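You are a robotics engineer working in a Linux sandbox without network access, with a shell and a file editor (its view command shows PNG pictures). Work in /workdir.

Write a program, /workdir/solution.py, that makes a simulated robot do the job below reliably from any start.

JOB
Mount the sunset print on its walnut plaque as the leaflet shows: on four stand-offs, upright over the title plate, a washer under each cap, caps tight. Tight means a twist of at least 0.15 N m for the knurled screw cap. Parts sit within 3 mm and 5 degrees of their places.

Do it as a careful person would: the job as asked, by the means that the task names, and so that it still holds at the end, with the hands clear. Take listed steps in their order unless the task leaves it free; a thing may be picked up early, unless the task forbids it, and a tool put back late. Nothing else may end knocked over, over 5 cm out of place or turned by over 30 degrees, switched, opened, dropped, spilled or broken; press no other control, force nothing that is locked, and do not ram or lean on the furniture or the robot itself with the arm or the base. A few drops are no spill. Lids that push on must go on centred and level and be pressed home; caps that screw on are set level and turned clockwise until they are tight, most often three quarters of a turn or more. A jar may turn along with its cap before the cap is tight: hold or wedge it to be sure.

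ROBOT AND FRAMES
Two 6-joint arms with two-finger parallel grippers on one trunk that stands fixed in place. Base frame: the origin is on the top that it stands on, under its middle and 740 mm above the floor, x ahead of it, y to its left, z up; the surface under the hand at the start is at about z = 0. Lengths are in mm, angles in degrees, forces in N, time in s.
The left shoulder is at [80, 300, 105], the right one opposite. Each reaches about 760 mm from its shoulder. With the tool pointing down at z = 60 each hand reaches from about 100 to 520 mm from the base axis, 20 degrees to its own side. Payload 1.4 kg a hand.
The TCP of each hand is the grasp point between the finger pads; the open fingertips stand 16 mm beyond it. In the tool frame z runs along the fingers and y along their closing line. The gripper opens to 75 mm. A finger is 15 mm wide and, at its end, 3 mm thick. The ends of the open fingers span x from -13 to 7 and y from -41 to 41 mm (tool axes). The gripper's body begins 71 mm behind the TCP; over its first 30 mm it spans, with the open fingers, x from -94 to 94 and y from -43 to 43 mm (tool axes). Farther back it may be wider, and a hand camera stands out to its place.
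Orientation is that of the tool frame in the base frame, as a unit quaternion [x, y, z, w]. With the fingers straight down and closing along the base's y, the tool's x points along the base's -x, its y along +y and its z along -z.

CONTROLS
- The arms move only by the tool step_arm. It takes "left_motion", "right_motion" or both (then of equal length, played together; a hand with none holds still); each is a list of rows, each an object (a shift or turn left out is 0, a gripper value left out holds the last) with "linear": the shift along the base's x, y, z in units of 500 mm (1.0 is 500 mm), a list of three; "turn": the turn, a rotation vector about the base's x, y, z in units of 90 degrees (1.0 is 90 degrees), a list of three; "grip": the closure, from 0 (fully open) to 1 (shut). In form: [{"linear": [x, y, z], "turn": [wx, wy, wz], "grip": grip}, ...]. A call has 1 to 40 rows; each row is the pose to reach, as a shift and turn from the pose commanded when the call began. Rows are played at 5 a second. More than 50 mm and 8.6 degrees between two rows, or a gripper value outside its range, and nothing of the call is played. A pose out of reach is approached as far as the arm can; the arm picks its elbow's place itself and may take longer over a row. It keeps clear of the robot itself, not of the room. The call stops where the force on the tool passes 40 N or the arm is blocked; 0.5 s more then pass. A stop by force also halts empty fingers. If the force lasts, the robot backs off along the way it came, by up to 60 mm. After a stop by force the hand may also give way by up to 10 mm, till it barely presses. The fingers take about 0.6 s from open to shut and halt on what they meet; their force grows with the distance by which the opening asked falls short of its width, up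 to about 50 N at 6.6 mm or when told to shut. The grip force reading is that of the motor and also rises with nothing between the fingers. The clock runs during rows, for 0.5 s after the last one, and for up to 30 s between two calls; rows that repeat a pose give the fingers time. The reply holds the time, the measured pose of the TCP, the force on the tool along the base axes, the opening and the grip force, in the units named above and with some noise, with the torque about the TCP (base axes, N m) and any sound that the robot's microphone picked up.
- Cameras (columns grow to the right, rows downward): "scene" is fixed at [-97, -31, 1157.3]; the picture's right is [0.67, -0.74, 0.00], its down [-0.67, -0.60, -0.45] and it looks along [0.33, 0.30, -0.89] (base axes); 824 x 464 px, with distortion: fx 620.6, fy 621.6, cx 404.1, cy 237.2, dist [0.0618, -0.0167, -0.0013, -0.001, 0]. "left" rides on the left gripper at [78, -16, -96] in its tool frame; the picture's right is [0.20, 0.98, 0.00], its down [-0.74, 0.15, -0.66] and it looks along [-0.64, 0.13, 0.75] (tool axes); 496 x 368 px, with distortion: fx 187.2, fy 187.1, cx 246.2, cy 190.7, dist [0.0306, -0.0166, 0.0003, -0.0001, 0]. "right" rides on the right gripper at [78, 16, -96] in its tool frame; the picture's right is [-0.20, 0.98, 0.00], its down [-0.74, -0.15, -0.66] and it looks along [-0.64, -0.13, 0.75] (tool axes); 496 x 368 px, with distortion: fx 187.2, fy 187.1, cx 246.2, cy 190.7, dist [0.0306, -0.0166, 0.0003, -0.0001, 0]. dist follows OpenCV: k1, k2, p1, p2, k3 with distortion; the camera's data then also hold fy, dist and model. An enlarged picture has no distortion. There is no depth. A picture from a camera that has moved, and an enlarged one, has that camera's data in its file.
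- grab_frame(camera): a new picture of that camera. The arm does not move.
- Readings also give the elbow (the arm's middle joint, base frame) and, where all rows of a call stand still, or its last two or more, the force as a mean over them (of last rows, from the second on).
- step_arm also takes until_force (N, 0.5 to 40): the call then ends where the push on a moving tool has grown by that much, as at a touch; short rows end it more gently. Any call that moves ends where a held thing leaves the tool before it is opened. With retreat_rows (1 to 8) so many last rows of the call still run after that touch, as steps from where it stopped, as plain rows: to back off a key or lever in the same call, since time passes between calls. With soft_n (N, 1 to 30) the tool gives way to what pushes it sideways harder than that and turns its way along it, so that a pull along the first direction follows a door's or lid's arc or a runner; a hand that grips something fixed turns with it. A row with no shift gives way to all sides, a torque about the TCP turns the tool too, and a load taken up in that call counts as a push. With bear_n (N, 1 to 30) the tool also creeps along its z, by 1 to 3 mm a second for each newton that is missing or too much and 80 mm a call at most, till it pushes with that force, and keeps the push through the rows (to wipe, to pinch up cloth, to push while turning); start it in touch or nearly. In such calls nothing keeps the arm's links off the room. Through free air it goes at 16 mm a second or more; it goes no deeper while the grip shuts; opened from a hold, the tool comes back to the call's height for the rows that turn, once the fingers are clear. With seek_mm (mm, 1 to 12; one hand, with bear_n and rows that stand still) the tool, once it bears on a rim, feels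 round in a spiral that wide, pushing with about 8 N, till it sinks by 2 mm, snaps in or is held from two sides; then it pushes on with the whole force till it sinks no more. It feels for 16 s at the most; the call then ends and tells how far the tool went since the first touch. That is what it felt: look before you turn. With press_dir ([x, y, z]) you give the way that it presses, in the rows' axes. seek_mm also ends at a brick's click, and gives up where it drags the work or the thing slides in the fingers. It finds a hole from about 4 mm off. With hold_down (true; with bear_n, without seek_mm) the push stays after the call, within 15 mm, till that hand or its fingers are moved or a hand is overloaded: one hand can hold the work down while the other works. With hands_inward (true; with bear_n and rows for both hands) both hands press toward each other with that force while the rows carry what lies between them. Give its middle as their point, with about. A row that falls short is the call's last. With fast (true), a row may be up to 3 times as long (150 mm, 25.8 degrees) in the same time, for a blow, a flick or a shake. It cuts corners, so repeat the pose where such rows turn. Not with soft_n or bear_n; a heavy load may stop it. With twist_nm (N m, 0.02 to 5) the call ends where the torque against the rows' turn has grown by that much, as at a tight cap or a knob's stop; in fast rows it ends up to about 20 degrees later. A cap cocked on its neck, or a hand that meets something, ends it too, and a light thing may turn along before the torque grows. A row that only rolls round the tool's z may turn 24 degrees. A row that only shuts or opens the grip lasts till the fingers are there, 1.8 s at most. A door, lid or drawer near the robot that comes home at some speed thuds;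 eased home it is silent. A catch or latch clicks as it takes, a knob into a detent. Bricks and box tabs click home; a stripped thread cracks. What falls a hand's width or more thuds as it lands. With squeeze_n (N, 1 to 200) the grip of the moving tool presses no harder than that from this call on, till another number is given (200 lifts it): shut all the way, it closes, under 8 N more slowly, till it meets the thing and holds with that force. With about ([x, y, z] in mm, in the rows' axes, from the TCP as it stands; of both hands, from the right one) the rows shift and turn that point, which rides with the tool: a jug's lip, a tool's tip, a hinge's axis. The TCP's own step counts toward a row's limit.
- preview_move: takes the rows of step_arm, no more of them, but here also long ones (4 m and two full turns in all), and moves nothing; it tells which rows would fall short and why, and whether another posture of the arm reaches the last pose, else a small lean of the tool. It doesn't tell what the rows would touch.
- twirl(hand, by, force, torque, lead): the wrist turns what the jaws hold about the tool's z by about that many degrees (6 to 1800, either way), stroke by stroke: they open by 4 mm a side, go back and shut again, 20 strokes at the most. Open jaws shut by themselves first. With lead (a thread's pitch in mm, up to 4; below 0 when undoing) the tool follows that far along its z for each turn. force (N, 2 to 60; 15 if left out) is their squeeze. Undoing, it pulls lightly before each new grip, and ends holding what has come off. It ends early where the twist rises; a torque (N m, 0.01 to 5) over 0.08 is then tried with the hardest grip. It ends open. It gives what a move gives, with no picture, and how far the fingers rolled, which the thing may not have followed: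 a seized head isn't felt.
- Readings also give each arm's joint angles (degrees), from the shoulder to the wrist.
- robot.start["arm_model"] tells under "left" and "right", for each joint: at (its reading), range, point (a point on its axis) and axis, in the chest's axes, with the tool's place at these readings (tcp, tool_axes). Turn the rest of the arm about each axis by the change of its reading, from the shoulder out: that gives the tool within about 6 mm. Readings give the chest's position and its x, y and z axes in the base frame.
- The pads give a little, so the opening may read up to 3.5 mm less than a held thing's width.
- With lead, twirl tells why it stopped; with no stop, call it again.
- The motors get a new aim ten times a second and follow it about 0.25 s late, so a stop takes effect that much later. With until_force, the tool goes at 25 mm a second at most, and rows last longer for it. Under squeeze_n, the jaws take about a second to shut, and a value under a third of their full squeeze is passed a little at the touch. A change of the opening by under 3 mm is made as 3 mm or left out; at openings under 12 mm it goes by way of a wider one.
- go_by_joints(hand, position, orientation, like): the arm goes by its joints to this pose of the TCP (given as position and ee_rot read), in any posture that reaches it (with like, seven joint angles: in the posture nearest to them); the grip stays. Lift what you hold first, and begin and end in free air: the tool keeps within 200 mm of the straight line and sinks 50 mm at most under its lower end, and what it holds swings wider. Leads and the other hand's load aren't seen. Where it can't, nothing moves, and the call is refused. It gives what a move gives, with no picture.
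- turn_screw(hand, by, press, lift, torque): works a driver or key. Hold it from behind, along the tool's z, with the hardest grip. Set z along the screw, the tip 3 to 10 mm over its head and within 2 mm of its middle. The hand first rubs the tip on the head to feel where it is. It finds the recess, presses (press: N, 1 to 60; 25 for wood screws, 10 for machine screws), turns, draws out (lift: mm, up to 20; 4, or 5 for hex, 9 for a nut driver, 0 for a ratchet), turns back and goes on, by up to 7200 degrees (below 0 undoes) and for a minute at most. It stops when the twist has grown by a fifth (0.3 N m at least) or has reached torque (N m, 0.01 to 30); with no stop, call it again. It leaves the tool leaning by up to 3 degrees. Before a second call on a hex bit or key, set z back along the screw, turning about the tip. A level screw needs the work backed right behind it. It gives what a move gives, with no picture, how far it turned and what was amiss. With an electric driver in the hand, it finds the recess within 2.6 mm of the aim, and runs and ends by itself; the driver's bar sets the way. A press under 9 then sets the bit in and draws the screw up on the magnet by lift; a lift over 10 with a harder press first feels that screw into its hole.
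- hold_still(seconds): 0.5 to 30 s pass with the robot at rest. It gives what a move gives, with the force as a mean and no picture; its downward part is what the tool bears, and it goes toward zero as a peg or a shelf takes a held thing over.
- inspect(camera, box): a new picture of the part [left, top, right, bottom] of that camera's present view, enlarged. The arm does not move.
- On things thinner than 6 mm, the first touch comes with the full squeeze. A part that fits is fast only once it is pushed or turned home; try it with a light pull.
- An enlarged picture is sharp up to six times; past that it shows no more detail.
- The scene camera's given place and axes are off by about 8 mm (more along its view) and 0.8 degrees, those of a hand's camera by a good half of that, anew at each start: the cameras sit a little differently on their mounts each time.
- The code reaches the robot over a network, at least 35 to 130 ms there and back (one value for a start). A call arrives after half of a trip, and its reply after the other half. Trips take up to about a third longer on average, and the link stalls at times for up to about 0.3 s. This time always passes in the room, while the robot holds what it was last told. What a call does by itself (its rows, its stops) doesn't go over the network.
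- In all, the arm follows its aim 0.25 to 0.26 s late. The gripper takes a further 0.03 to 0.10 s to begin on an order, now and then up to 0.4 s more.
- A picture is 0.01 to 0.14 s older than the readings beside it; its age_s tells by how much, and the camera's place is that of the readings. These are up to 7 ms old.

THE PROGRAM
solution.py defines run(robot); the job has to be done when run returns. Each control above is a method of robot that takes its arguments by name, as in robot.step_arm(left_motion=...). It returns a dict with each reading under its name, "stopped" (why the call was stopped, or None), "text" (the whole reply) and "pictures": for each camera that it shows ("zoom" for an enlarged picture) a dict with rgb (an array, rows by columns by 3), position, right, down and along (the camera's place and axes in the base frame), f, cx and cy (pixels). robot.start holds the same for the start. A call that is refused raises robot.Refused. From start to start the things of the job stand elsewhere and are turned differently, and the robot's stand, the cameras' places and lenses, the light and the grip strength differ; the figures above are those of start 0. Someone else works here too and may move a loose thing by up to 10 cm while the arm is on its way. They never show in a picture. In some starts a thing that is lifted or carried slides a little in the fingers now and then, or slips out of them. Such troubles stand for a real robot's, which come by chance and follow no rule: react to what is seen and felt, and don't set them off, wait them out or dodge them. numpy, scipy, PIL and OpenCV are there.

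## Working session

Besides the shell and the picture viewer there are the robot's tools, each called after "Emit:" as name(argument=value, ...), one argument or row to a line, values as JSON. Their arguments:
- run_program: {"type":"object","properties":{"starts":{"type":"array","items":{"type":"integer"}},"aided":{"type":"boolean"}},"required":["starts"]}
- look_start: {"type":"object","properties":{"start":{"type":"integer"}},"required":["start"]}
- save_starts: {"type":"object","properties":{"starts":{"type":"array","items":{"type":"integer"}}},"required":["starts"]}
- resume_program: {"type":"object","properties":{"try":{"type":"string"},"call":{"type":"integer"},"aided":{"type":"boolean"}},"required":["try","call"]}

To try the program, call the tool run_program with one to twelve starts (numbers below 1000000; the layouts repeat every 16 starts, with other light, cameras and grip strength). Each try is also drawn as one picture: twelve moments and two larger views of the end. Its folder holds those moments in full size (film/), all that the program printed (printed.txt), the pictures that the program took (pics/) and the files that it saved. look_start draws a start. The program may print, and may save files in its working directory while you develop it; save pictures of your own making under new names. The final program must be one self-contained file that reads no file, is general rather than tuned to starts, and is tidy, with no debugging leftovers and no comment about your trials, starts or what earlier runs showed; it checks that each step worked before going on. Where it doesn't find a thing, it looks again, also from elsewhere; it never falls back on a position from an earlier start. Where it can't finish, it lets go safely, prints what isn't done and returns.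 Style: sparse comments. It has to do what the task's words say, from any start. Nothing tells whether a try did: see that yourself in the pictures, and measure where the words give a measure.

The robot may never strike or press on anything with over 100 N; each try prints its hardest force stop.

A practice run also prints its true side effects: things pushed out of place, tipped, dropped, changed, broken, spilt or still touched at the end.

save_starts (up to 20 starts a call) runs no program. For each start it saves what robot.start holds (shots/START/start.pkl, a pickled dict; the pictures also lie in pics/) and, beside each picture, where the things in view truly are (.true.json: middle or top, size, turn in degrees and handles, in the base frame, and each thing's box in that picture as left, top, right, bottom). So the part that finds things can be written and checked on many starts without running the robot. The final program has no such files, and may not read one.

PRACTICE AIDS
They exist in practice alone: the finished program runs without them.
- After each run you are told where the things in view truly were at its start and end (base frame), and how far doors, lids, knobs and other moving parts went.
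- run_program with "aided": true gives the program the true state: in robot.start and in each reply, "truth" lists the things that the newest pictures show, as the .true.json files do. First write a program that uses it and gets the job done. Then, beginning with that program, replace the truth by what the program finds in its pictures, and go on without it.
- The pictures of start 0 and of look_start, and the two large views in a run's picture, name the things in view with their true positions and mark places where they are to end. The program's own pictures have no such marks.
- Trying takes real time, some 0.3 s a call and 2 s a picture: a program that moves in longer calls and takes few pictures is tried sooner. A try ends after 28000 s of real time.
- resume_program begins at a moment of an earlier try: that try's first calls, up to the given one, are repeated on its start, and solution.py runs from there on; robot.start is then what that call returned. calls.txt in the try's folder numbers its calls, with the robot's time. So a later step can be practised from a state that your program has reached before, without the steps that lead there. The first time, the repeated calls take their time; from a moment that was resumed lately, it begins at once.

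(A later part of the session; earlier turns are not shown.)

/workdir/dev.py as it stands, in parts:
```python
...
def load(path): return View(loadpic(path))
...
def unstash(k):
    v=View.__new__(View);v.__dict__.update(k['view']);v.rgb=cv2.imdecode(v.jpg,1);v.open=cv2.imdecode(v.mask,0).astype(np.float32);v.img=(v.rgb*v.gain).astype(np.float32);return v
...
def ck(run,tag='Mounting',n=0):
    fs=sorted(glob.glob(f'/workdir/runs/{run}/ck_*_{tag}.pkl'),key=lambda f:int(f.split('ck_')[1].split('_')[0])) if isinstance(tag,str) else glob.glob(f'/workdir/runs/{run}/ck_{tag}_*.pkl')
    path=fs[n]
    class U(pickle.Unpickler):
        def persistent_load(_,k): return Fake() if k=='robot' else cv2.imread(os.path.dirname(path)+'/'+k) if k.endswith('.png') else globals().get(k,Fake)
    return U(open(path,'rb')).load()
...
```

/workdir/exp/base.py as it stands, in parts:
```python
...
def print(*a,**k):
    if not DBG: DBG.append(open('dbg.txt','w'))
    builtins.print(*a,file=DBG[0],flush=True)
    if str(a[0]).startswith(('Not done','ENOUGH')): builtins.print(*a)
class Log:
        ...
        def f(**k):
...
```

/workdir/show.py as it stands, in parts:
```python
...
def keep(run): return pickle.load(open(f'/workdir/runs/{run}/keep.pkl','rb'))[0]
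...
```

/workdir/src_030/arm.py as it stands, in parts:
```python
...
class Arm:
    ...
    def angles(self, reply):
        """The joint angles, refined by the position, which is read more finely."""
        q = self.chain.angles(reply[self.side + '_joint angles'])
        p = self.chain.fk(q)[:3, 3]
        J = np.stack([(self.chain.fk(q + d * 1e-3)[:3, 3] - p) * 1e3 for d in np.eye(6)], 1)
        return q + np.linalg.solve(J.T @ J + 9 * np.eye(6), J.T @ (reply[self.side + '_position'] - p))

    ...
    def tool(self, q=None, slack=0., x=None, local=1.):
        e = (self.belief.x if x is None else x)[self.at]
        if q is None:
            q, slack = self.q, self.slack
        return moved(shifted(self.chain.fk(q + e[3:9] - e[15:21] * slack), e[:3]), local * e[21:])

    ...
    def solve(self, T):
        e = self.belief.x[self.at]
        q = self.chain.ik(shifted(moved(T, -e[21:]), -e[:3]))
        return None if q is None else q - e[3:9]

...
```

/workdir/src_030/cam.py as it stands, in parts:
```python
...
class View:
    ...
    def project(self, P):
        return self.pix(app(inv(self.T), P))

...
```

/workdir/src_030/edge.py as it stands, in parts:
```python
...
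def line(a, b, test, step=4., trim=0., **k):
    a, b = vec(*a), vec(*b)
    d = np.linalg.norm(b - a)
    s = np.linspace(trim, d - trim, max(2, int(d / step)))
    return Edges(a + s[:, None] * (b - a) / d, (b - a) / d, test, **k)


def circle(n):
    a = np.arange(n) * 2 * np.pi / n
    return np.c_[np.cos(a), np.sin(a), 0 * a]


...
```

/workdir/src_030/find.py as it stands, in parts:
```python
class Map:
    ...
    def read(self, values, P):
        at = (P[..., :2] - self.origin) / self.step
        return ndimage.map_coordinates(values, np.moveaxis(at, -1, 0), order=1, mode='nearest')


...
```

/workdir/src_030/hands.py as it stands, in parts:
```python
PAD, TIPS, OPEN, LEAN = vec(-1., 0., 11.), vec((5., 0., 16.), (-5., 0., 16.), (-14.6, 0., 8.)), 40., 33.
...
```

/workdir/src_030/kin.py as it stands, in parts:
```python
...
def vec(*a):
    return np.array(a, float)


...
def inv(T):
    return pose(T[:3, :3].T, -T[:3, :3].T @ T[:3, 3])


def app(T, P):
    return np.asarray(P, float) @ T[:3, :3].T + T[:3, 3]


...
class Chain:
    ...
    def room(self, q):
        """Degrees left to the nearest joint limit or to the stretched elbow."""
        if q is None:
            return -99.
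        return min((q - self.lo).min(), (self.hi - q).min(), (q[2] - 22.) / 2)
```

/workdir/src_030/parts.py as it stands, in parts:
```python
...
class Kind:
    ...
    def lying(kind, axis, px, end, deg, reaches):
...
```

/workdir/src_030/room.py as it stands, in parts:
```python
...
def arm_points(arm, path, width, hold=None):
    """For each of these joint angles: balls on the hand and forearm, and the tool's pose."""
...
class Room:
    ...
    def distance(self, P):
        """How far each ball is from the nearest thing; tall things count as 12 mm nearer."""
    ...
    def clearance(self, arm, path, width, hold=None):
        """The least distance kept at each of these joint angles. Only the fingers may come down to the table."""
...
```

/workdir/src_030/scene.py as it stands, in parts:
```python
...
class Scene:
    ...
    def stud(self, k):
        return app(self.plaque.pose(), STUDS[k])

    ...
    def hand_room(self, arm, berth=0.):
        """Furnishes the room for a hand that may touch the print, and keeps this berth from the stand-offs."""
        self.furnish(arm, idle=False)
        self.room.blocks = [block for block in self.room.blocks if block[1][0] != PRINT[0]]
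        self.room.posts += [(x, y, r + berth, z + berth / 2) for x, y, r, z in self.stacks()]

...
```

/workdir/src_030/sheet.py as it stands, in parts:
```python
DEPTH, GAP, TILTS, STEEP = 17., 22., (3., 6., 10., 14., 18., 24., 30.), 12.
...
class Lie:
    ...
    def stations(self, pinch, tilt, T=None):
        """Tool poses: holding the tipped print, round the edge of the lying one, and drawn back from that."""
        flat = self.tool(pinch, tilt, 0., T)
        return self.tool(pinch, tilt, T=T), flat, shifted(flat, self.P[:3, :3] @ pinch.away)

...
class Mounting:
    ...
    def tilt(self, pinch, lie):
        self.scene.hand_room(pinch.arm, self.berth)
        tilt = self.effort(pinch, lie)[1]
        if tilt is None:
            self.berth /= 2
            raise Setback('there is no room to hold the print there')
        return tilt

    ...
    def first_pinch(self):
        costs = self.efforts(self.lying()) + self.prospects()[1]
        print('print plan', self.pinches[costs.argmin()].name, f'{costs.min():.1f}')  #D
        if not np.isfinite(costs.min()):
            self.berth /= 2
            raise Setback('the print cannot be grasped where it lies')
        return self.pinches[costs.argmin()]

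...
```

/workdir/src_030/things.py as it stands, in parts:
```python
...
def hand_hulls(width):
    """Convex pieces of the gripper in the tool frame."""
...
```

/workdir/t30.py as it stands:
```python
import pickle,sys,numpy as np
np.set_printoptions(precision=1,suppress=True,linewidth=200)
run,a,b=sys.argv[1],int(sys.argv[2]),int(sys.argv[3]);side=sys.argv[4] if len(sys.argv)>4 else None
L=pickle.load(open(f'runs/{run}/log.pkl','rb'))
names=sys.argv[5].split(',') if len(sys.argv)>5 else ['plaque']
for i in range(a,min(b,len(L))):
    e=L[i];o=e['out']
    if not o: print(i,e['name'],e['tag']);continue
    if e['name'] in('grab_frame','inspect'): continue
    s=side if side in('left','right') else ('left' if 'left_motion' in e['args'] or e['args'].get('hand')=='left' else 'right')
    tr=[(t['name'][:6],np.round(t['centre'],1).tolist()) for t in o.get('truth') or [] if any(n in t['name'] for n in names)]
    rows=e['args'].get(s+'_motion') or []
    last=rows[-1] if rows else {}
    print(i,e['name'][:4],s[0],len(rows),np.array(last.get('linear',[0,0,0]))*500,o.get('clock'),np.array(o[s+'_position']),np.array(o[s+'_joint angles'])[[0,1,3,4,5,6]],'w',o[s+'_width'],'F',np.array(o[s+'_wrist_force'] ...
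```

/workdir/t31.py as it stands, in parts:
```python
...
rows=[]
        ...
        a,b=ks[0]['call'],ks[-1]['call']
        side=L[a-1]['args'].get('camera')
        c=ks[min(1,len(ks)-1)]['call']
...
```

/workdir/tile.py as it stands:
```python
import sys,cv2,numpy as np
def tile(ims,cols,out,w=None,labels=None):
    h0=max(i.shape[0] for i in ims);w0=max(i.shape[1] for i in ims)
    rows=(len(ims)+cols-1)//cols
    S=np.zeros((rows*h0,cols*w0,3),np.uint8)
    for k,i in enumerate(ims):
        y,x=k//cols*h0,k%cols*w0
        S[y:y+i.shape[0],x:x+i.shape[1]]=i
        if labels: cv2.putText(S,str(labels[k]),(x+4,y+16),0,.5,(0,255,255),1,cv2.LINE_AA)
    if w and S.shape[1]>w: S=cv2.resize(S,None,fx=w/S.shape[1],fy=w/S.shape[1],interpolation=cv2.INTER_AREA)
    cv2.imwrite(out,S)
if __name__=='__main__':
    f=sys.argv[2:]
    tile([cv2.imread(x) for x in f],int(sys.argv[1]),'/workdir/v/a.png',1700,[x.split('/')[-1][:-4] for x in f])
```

```bash
cd /workdir && sed -i "s/side=L\[a-1\]\['args'\].get('camera')/side=next(L[i]['args']['camera'] for i in range(a,0,-1) if L[i]['args'].get('camera') in ('left','right'))/" t31.py && python3 t31.py 026 027 029 031; grep -n "def hand_hulls" -A22 src/things.py; cat > t32.py <<'E'
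exec(open('dev.py').read())
for run in sys.argv[1:]:
    S,st=ck(run);M=st[0][1]
    L=pickle.load(open(f'runs/{run}/log.pkl','rb'))
    p=M.first_pinch();tilt=M.tilt(p,M.lying());held,flat,back=M.lying().stations(p,tilt)
    arm=p.arm
    print(run,p.name,tilt,'q',arm.solve(flat))
    for nm,T in(('back',back),('flat',flat)):
        S.hand_room(arm,0.)
        print(nm,'clear',S.room.clearance(arm,[arm.solve(T)],GAP),'studs in tool',[app(inv(T),S.stud(k)).round().tolist() for k in range(4)])
        P,_=arm_points(arm,[arm.solve(T)],GAP);d=S.room.distance(P)[0];i=np.argsort(d)[:4]
        print([(app(inv(T),P[0,j,:3]).round().tolist(),P[0,j,3],round(d[j],1)) for j in i])
    print(flat.round(2))
E
python3 t32.py 031_start111 031_start143 031_start127 031_start114 029_start100
```

```text
588 mean steps 10.671768707482993
joint 2 35 45 n 3 steps med 139 mean 176.7 max 339 sights 24.0 >35: 1.00
joint 2 45 55 n 10 steps med 18 mean 25.9 max 54 sights 6.2 >35: 0.40
joint 2 55 65 n 28 steps med 11 mean 16.5 max 113 sights 5.4 >35: 0.07
joint 2 65 80 n 87 steps med 8 mean 14.1 max 157 sights 5.7 >35: 0.05
joint 2 80 100 n 118 steps med 6 mean 9.3 max 81 sights 4.7 >35: 0.03
joint 2 100 120 n 231 steps med 6 mean 8.1 max 129 sights 4.2 >35: 0.02
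joint 2 120 180 n 111 steps med 6 mean 7.4 max 37 sights 4.2 >35: 0.01
joint 3 50 60 n 24 steps med 8 mean 11.5 max 65 sights 5.1 >35: 0.04
joint 3 60 70 n 412 steps med 6 mean 8.4 max 133 sights 4.4 >35: 0.02
joint 3 70 75 n 91 steps med 8 mean 12.7 max 81 sights 5.1 >35: 0.07
joint 3 75 78 n 55 steps med 8 mean 15.3 max 157 sights 5.7 >35: 0.07
joint 3 78 81 n 6 steps med 12 mean 86.0 max 339 sights 12.2 >35: 0.33
joint 4 40 60 n 1 steps med 3 mean 3.0 max 3 sights 3.0 >35: 0.00
joint 4 60 75 n 21 steps med 16 mean 49.6 max 339 sights 11.0 >35: 0.38
joint 4 75 85 n 38 steps med 11 mean 17.3 max 129 sights 6.5 >35: 0.05
joint 4 85 95 n 474 steps med 6 mean 8.1 max 157 sights 4.1 >35: 0.01
joint 4 95 105 n 42 steps med 8 mean 9.3 max 29 sights 4.5 >35: 0.00
joint 4 105 120 n 12 steps med 17 mean 29.0 max 81 sights 10.7 >35: 0.33
031_start111 cap 0 right [ 62.  53.  42.  78.  74. 116.] 339 35
026_start68 cap 3 right [  65.   38.   66.   75.   91. -100.] 157 45
031_start127 cap 0 right [ 62.  54.  41.  80.  75. 116.] 139 21
031_start118 cap 3 left [-58.  37.  77.  66.  60.  98.] 133 45
026_start68 washer 2 right [ 48.   7. 108.  62.  77. -74.] 129 46
027_start93 cap 2 right [ 43.  39.  63.  67.  80. -33.] 113 32
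029_start106 barrel 3 left [ -8.  30.  91.  73. 119. -72.] 81 40
027_start80 cap 0 left [-49.   6. 111.  65.  70. -95.] 75 24
031_start111 cap 1 right [ 65.  30.  77.  70.  91. -62.] 75 24
027_start80 cap 2 left [  0.   3. 115.  56. 115.  74.] 65 21
031_start114 cap 1 right [ 66.  31.  81.  76. 105. -69.] 59 20
026_start79 cap 0 right [ 60.  51.  47.  73.  70. 102.] 54 12
031_start143 washer 0 right [60. 54. 43. 73. 69. 98.] 52 16
026_start68 cap 3 left [ 50.  15. 100.  68.  93. -69.] 50 13
029_start100 washer 0 right [64. 36. 68. 75. 87. 82.] 47 16
031_start127 washer 0 right [ 60.  50.  51.  69.  68. 103.] 45 9
031_start111 washer 0 right [ 60.  51.  49.  72.  67. 114.] 44 7
031_start130 washer 0 right [  76.   53.   47.   77.  112. -105.] 43 10
026_start68 cap 3 left [ 50.  14. 100.  68.  92. -69.] 40 13
031_start111 barrel 2 right [ 54.  40.  61.  76.  90. -99.] 37 7
031_start129 washer 1 left [-11. -10. 127.  63.  90.  66.] 37 14
029_start99 cap 0 left [-68.  -3. 120.  65.  92. -69.] 35 15
031_start127 barrel 2 right [  54.   40.   62.   76.   90. -101.] 34 9
031_start146 cap 2 right [ 55.  35.  73.  72. 105. -92.] 33 8
027_start92 cap 3 left [-34.  14.  99.  63.  84. -77.] 32 13
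031_start134 cap 3 left [-57.  37.  76.  67.  62.  97.] 32 11
027_start85 cap 2 left [-25.  30.  79.  75.  88. -85.] 31 16
026_start75 cap 2 left [-50.  -5. 118.  59.  82. -68.] 30 13
029_start101 washer 2 left [-25.  33.  75.  76.  90. -70.] 30 12
027_start93 cap 2 right [ 53.  40.  64.  77.  98. -98.] 29 4
029_start100 cap 0 right [63. 33. 72. 73. 85. 91.] 27 5
031_start111 cap 0 right [32. 38. 66. 74. 88. 73.] 27 7
162:def hand_hulls(width):
163-    """Convex pieces of the gripper in the tool frame."""
164-    out = [np.r_[corners(49., 46., -64.), corners(49., 46., -100.)] - (45., 0, 0)]
165-    for s in (-1, 1):
166-        cuts = [[(x, s * (width / 2 + y), z) for x in span for y in (0, t)]
167-                for z, span, t in ((16.5, (-7, 6), 2.7), (-15, (-31, 8), 6.5), (-66, (-66, 13), 27))]
168-        out += [vec(*cuts[0], *cuts[1]), vec(*cuts[1], *cuts[2])]
169-    return out
print plan ('r', 2, -20, -15, 1) 8.7
031_start111 ('r', 2, -20, -15, 1) 30.0 q [ 63.19  43.51  90.06 -16.51  14.45  70.87]
back clear [10.87] studs in tool [[31.0, -21.0, -59.0], [-16.0, -107.0, -201.0], [-108.0, -105.0, -172.0], [-61.0, -19.0, -30.0]]
[([-40.0, -23.0, -30.0], np.float64(0.0), np.float64(10.9)), ([11.0, -37.0, -62.0], np.float64(0.0), np.float64(13.2)), ([-6.0, -15.0, -0.0], np.float64(0.0), np.float64(13.3)), ([10.0, -29.0, -45.0], np.float64(0.0), np.float64(13.3))]
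flat clear [5.13] studs in tool [[24.0, -36.0, -84.0], [-23.0, -122.0, -226.0], [-115.0, -120.0, -197.0], [-68.0, -34.0, -55.0]]
[([-62.0, -37.0, -62.0], np.float64(0.0), np.float64(6.7)), ([-79.0, -31.0, -80.0], np.float64(14.0), np.float64(11.3)), ([-56.0, -31.0, -80.0], np.float64(14.0), np.float64(11.4)), ([-50.0, -29.0, -45.0], np.float64(0.0), np.float64(12.9))]
[[ -0.99  -0.06   0.15 272.57]
 [  0.1    0.5    0.86 277.62]
 [ -0.13   0.87  -0.48  44.36]
 [  0.     0.     0.     1.  ]]
print plan ('r', 2, -20, -15, 1) 8.2
031_start143 ('r', 2, -20, -15, 1) 30.0 q [ 63.08  43.7   89.66 -16.24  14.66  70.88]
back clear [9.43] studs in tool [[33.0, -21.0, -59.0], [-14.0, -107.0, -201.0], [-106.0, -105.0, -172.0], [-59.0, -19.0, -30.0]]
[([-40.0, -23.0, -30.0], np.float64(0.0), np.float64(9.4)), ([-50.0, -29.0, -45.0], np.float64(0.0), np.float64(12.8)), ([-7.0, -15.0, -0.0], np.float64(0.0), np.float64(13.0)), ([7.0, -15.0, -0.0], np.float64(0.0), np.float64(13.4))]
flat clear [3.77] studs in tool [[26.0, -36.0, -84.0], [-21.0, -122.0, -226.0], [-113.0, -120.0, -197.0], [-66.0, -34.0, -55.0]]
[([-62.0, -37.0, -62.0], np.float64(0.0), np.float64(6.0)), ([-56.0, -31.0, -80.0], np.float64(14.0), np.float64(10.7)), ([-50.0, -29.0, -45.0], np.float64(0.0), np.float64(11.8)), ([-79.0, -31.0, -80.0], np.float64(14.0), np.float64(12.0))]
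[[ -0.99  -0.06   0.15 273.18]
 [  0.1    0.5    0.86 277.52]
 [ -0.13   0.87  -0.48  44.36]
 [  0.     0.     0.     1.  ]]
print plan ('r', 2, -20, -15, 1) 8.3
031_start127 ('r', 2, -20, -15, 1) 30.0 q [ 63.11  43.59  89.75 -16.39  14.56  71.02]
back clear [9.46] studs in tool [[33.0, -21.0, -59.0], [-14.0, -108.0, -201.0], [-106.0, -105.0, -172.0], [-60.0, -19.0, -30.0]]
[([-40.0, -23.0, -30.0], np.float64(0.0), np.float64(9.5)), ([-50.0, -29.0, -45.0], np.float64(0.0), np.float64(12.4)), ([-7.0, -15.0, -0.0], np.float64(0.0), np.float64(13.3)), ([7.0, -15.0, -0.0], np.float64(0.0), np.float64(13.8))]
flat clear [3.57] studs in tool [[26.0, -36.0, -84.0], [-21.0, -123.0, -226.0], [-113.0, -120.0, -197.0], [-66.0, -34.0, -55.0]]
[([-62.0, -37.0, -62.0], np.float64(0.0), np.float64(5.5)), ([-56.0, -31.0, -80.0], np.float64(14.0), np.float64(10.3)), ([-79.0, -31.0, -80.0], np.float64(14.0), np.float64(11.6)), ([-50.0, -29.0, -45.0], np.float64(0.0), np.float64(12.1))]
[[ -0.99  -0.06   0.15 272.42]
 [  0.1    0.5    0.86 278.41]
 [ -0.13   0.87  -0.48  44.36]
 [  0.     0.     0.     1.  ]]
print plan ('r', 2, 0, -30, 1) 6.6
031_start114 ('r', 2, 0, -30, 1) 24.0 q [57.48 68.3  48.79  1.2  36.17 62.43]
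back clear [14.63] studs in tool [[66.0, -24.0, -120.0], [98.0, -79.0, -281.0], [5.0, -103.0, -291.0], [-27.0, -49.0, -130.0]]
[([-10.0, -31.0, -80.0], np.float64(14.0), np.float64(14.6)), ([-44.0, -0.0, -125.0], np.float64(35.0), np.float64(15.4)), ([-10.0, -31.0, -92.0], np.float64(14.0), np.float64(15.5)), ([-33.0, -31.0, -92.0], np.float64(14.0), np.float64(20.8))]
flat clear [17.56] studs in tool [[52.0, -36.0, -144.0], [84.0, -91.0, -304.0], [-9.0, -116.0, -315.0], [-41.0, -61.0, -154.0]]
[([6.0, 11.0, 16.0], np.float64(0.0), np.float64(17.6)), ([6.0, 13.0, 16.0], np.float64(0.0), np.float64(17.6)), ([1.0, 11.0, 16.0], np.float64(0.0), np.float64(20.3)), ([1.0, 13.0, 16.0], np.float64(0.0), np.float64(20.4))]
[[ -0.96  -0.26  -0.11 298.64]
 [ -0.19   0.32   0.93 332.24]
 [ -0.2    0.91  -0.35  43.32]
 [  0.     0.     0.     1.  ]]
print plan ('r', 2, 0, 0, 1) 5.3
029_start100 ('r', 2, 0, 0, 1) 18.0 q [46.63 54.54 74.51  4.28 65.12 49.79]
back clear [7.09] studs in tool [[133.0, 3.0, -15.0], [237.0, -40.0, -146.0], [160.0, -58.0, -202.0], [56.0, -15.0, -71.0]]
[([11.0, -37.0, -63.0], np.float64(0.0), np.float64(7.1)), ([10.0, -29.0, -46.0], np.float64(0.0), np.float64(11.8)), ([-7.0, -37.0, -63.0], np.float64(0.0), np.float64(16.7)), ([-10.0, -31.0, -81.0], np.float64(14.0), np.float64(18.0))]
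flat clear [11.] studs in tool [[133.0, -6.0, -41.0], [237.0, -48.0, -172.0], [160.0, -66.0, -228.0], [56.0, -24.0, -96.0]]
[([-10.0, -31.0, -81.0], np.float64(14.0), np.float64(11.0)), ([-10.0, -31.0, -93.0], np.float64(14.0), np.float64(14.2)), ([11.0, -37.0, -63.0], np.float64(0.0), np.float64(15.1)), ([-4.0, 10.0, 16.0], np.float64(0.0), np.float64(20.9))]
[[ -0.89  -0.14  -0.43 297.26]
 [ -0.45   0.28   0.85 203.61]
 [  0.     0.95  -0.31  42.97]
 [  0.     0.     0.     1.  ]]
```

```bash
cd /workdir && cat > t33.py <<'E'
exec(open('dev.py').read())
ims=[]
for run in sys.argv[1:]:
    K=pickle.load(open(f'runs/{run}/keep.pkl','rb'))[0]
    for k in K:
        if k['tag']=='sheet' and k.get('plaque') is not None:
            v=unstash(k)
            im=np.clip(v.rgb[:,:,::-1].astype(float)**.6*255**.4*1.1,0,255).astype(np.uint8).copy()
            cs,_=cv2.findContours((v.open<.5).astype(np.uint8),cv2.RETR_LIST,cv2.CHAIN_APPROX_NONE)
            cv2.drawContours(im,cs,-1,(0,255,255),1);ims.append(im)
print(len(ims),ims[0].shape)
tile(ims[:9],3,'v/a.png',1700)
E
python3 t33.py 031_start111 031_start114 031_start143
```

```text
7 (369, 496, 3)
```

View /workdir/v/a.png

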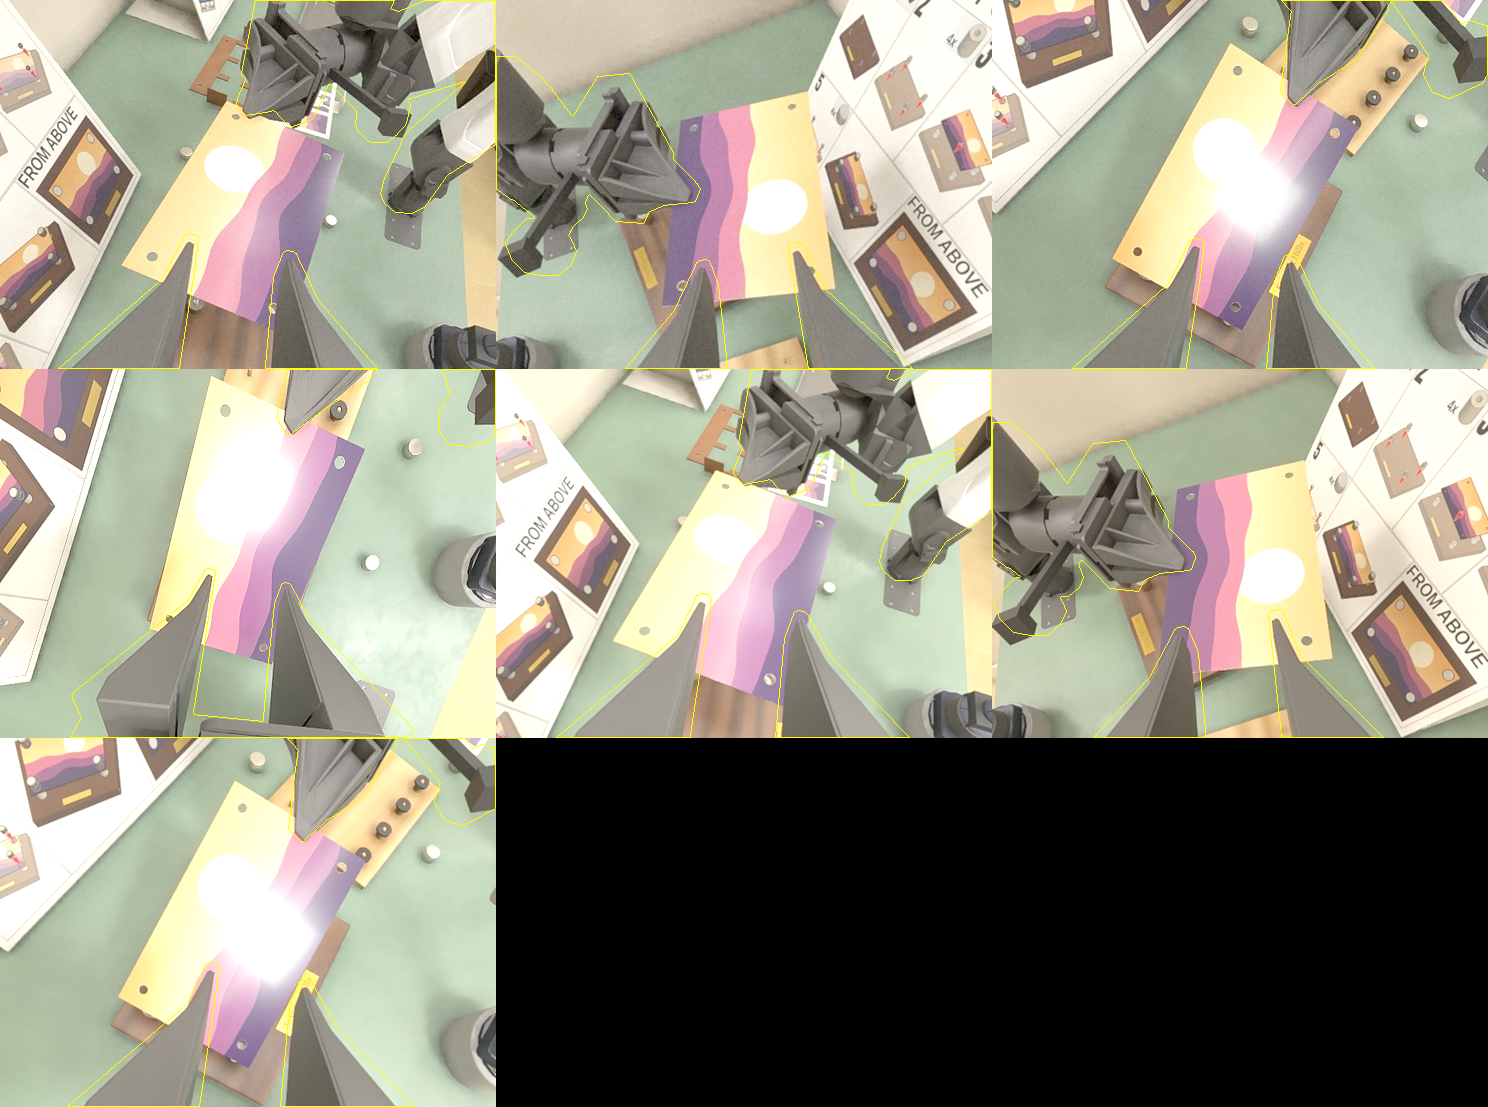

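```bash
cd /workdir && cat > t34.py <<'E'
exec(open('dev.py').read())
ims=[]
for run,idx in (('031_start111',1),('031_start143',1),('031_start111',0),('031_start143',0)):
    K=[k for k in pickle.load(open(f'runs/{run}/keep.pkl','rb'))[0] if k['tag']=='sheet' and k.get('plaque') is not None]
    L=pickle.load(open(f'runs/{run}/log.pkl','rb'));k=K[idx];v=unstash(k)
    S=ck(run,'Mounting',-1)[0];cam=L[k['call']]['args']['camera'];arm=S.left if cam=='right' else S.right
    o=next(L[i]['out'] for i in range(k['call'],0,-1) if L[i]['out'] and arm.side+'_joint angles' in L[i]['out'])
    T=arm.tool(arm.angles(o));s=np.sign(T[2,1]);z=5
    c=v.project(app(T,vec(-40,s*10,-45.)));x0,y0=int(max(0,c[0]-100)),int(max(0,c[1]-90))
    im=np.clip(v.rgb[y0:y0+180,x0:x0+200,::-1].astype(float)**.6*255**.4*1.2,0,255).astype(np.uint8)
    im=cv2.resize(im,None,fx=z,fy=z,interpolation=cv2.INTER_CUBIC)
    def px(p): return tuple(np.round((v.project(app(T,vec(*p)))-(x0,y0)+.5)*z).astype(int).tolist())
    for x in range(-100,21,20):
        for zz in range(-80,21,20): cv2.circle(im,px((x,0,zz)),3,(0,0,255),-1);cv2.circle(im,px((x,s*25,zz)),2,(255,0,0),-1)
    for h in hand_hulls(0.):
        if np.sign(h[:,1].mean())==-s: continue
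        H=ConvexHull(h)
        for a,b in itertools.combinations(h,2):
            if np.sum(np.abs(a-b)>1e-6)<=1 or (a[0]<0)==(b[0]<0) and (abs(a[1])<1e-6)==(abs(b[1])<1e-6) and a[2]!=b[2] and len(h)==8 and h[:,2].max()>-60: cv2.line(im,px(a),px(b),(0,255,255),1,cv2.LINE_AA)
    ims.append(im)
tile(ims,2,'v/a.png',1800)
E
python3 t34.py
```

```text
(no output)
```

View /workdir/v/a.png

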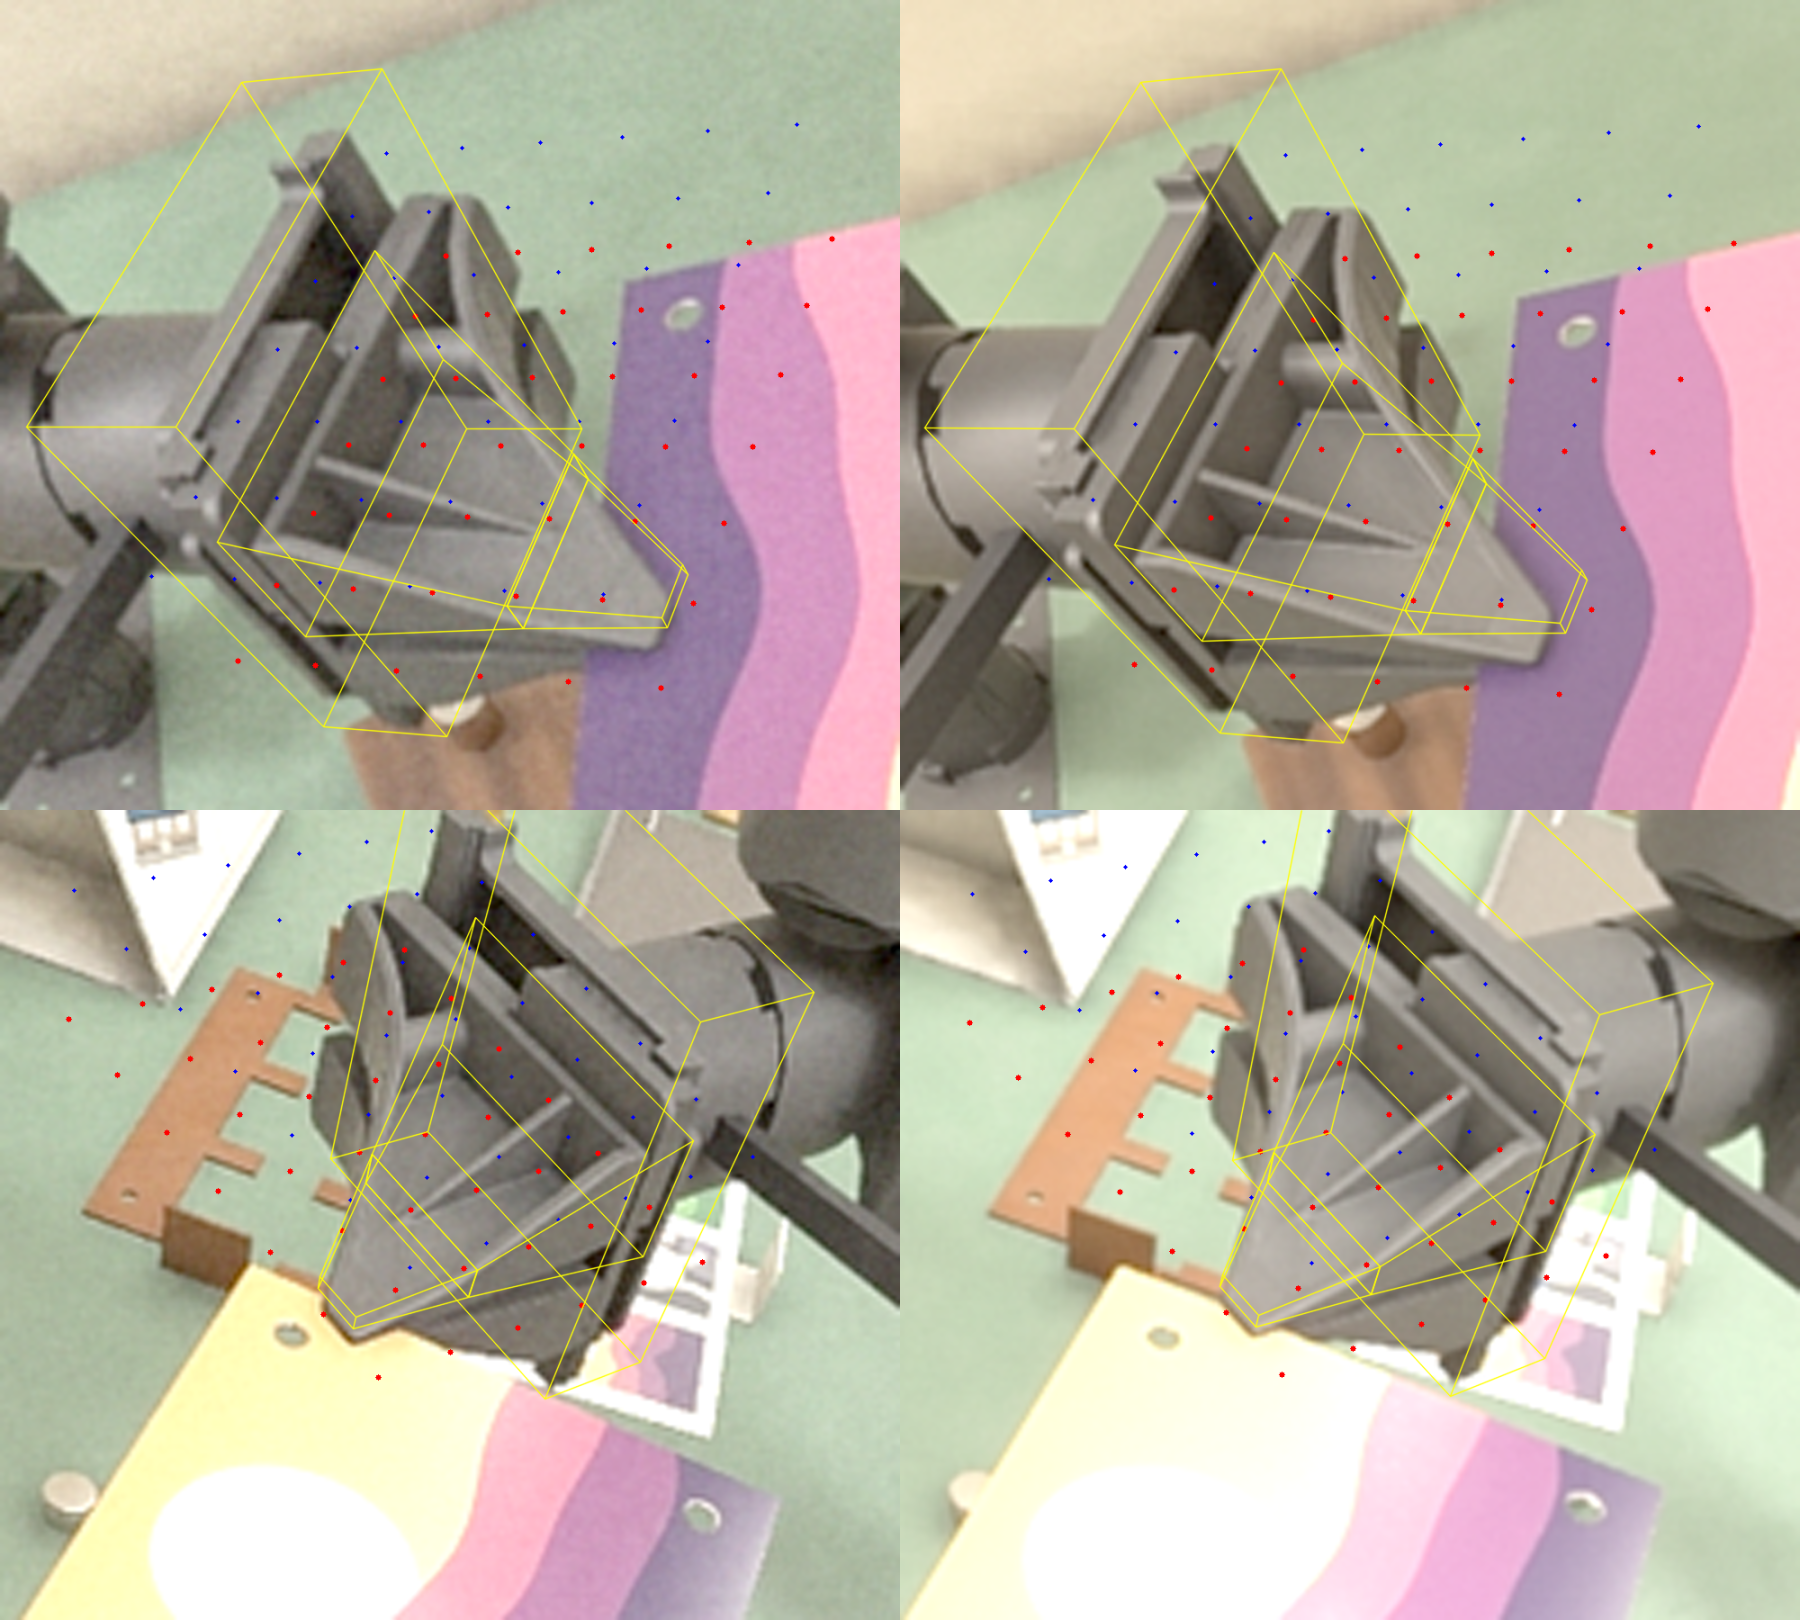

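```bash
cd /workdir
cat > t35.py <<'E'
exec(open('dev.py').read())
import collections
out=collections.defaultdict(list)
for d in sorted(sum((glob.glob(f'runs/{r}_start*') for r in sys.argv[1:]),[])):
    run=d[5:];L=pickle.load(open(d+'/log.pkl','rb'));K=pickle.load(open(d+'/keep.pkl','rb'))[0]
    cks=sorted(int(f.split('ck_')[1].split('_')[0]) for f in glob.glob(d+'/ck_*_Caps.pkl'))
    for a,b in zip(cks,cks[1:]):
        idx=[i for i in range(a+1,b+1) if 'twist_nm' in L[i]['args']]
        if not idx: continue
        S=ck(run,b)[0];side='left' if 'left_motion' in L[idx[0]]['args'] else 'right';arm=getattr(S,side)
        prev=None
        for i in range(idx[0]-1,b):
            e=L[i]
            if e['name'] not in('step_arm','go_by_joints') or not e['out']: continue
            A=e['args'];rows=A.get(side+'_motion',[{}])
            ty='settle' if e['name']=='go_by_joints' else ('slow' if not A.get('fast') else 'stroke') if 'twist_nm' in A else 'back' if A.get('fast') else ('shut' if rows[0]['grip']>.9 else 'open'+('_twist' if prev=='twist' else '')) if 'grip' in rows[0] else 'twist' if e['out'][side+'_width']<30 else 'slide'
            prev=ty
            T=arm.tool(arm.angles(e['out']));z=app(T,TIPS)[:,2].min()
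            out[ty].append(z)
        lean=math.degrees(math.asin(T[2,0]))
for k,v in out.items(): print(k,len(v),np.percentile(v,[0,1,5,25,50,75,95,100]))
E
python3 t35.py 029 031; grep -h "^tighten" runs/029_*/dbg.txt runs/031_*/dbg.txt | awk '{print $4}' | sort | uniq -c; grep -h -B12 "^set down" runs/029_*/dbg.txt runs/031_*/dbg.txt runs/027_*/dbg.txt | grep -E "^pick|^set" | awk '/^pick/{k=$2} /^set/{print k}' | sort | uniq -c
```

```text
shut 664 [40.59 43.24 44.46 45.65 46.35 47.16 48.27 50.34]
stroke 353 [41.24 42.08 43.64 44.82 45.56 46.42 48.29 51.  ]
open 490 [40.85 41.77 43.19 44.57 45.32 46.22 47.97 50.03]
back 577 [42.55 43.16 44.45 45.69 46.44 47.39 48.51 50.04]
slide 603 [40.57 41.78 43.24 45.7  46.46 47.29 48.41 50.35]
slow 224 [40.26 41.91 43.7  44.96 45.8  46.9  48.38 50.27]
twist 391 [42.78 42.94 43.97 45.09 45.76 46.58 47.74 49.46]
open_twist 87 [42.56 42.74 43.54 44.71 45.43 46.17 47.28 48.72]
settle 91 [42.92 42.99 43.72 44.9  45.5  46.58 47.3  49.26]
     89 0.0
      4 12.0
     11 barrel
     10 cap
     17 washer
```

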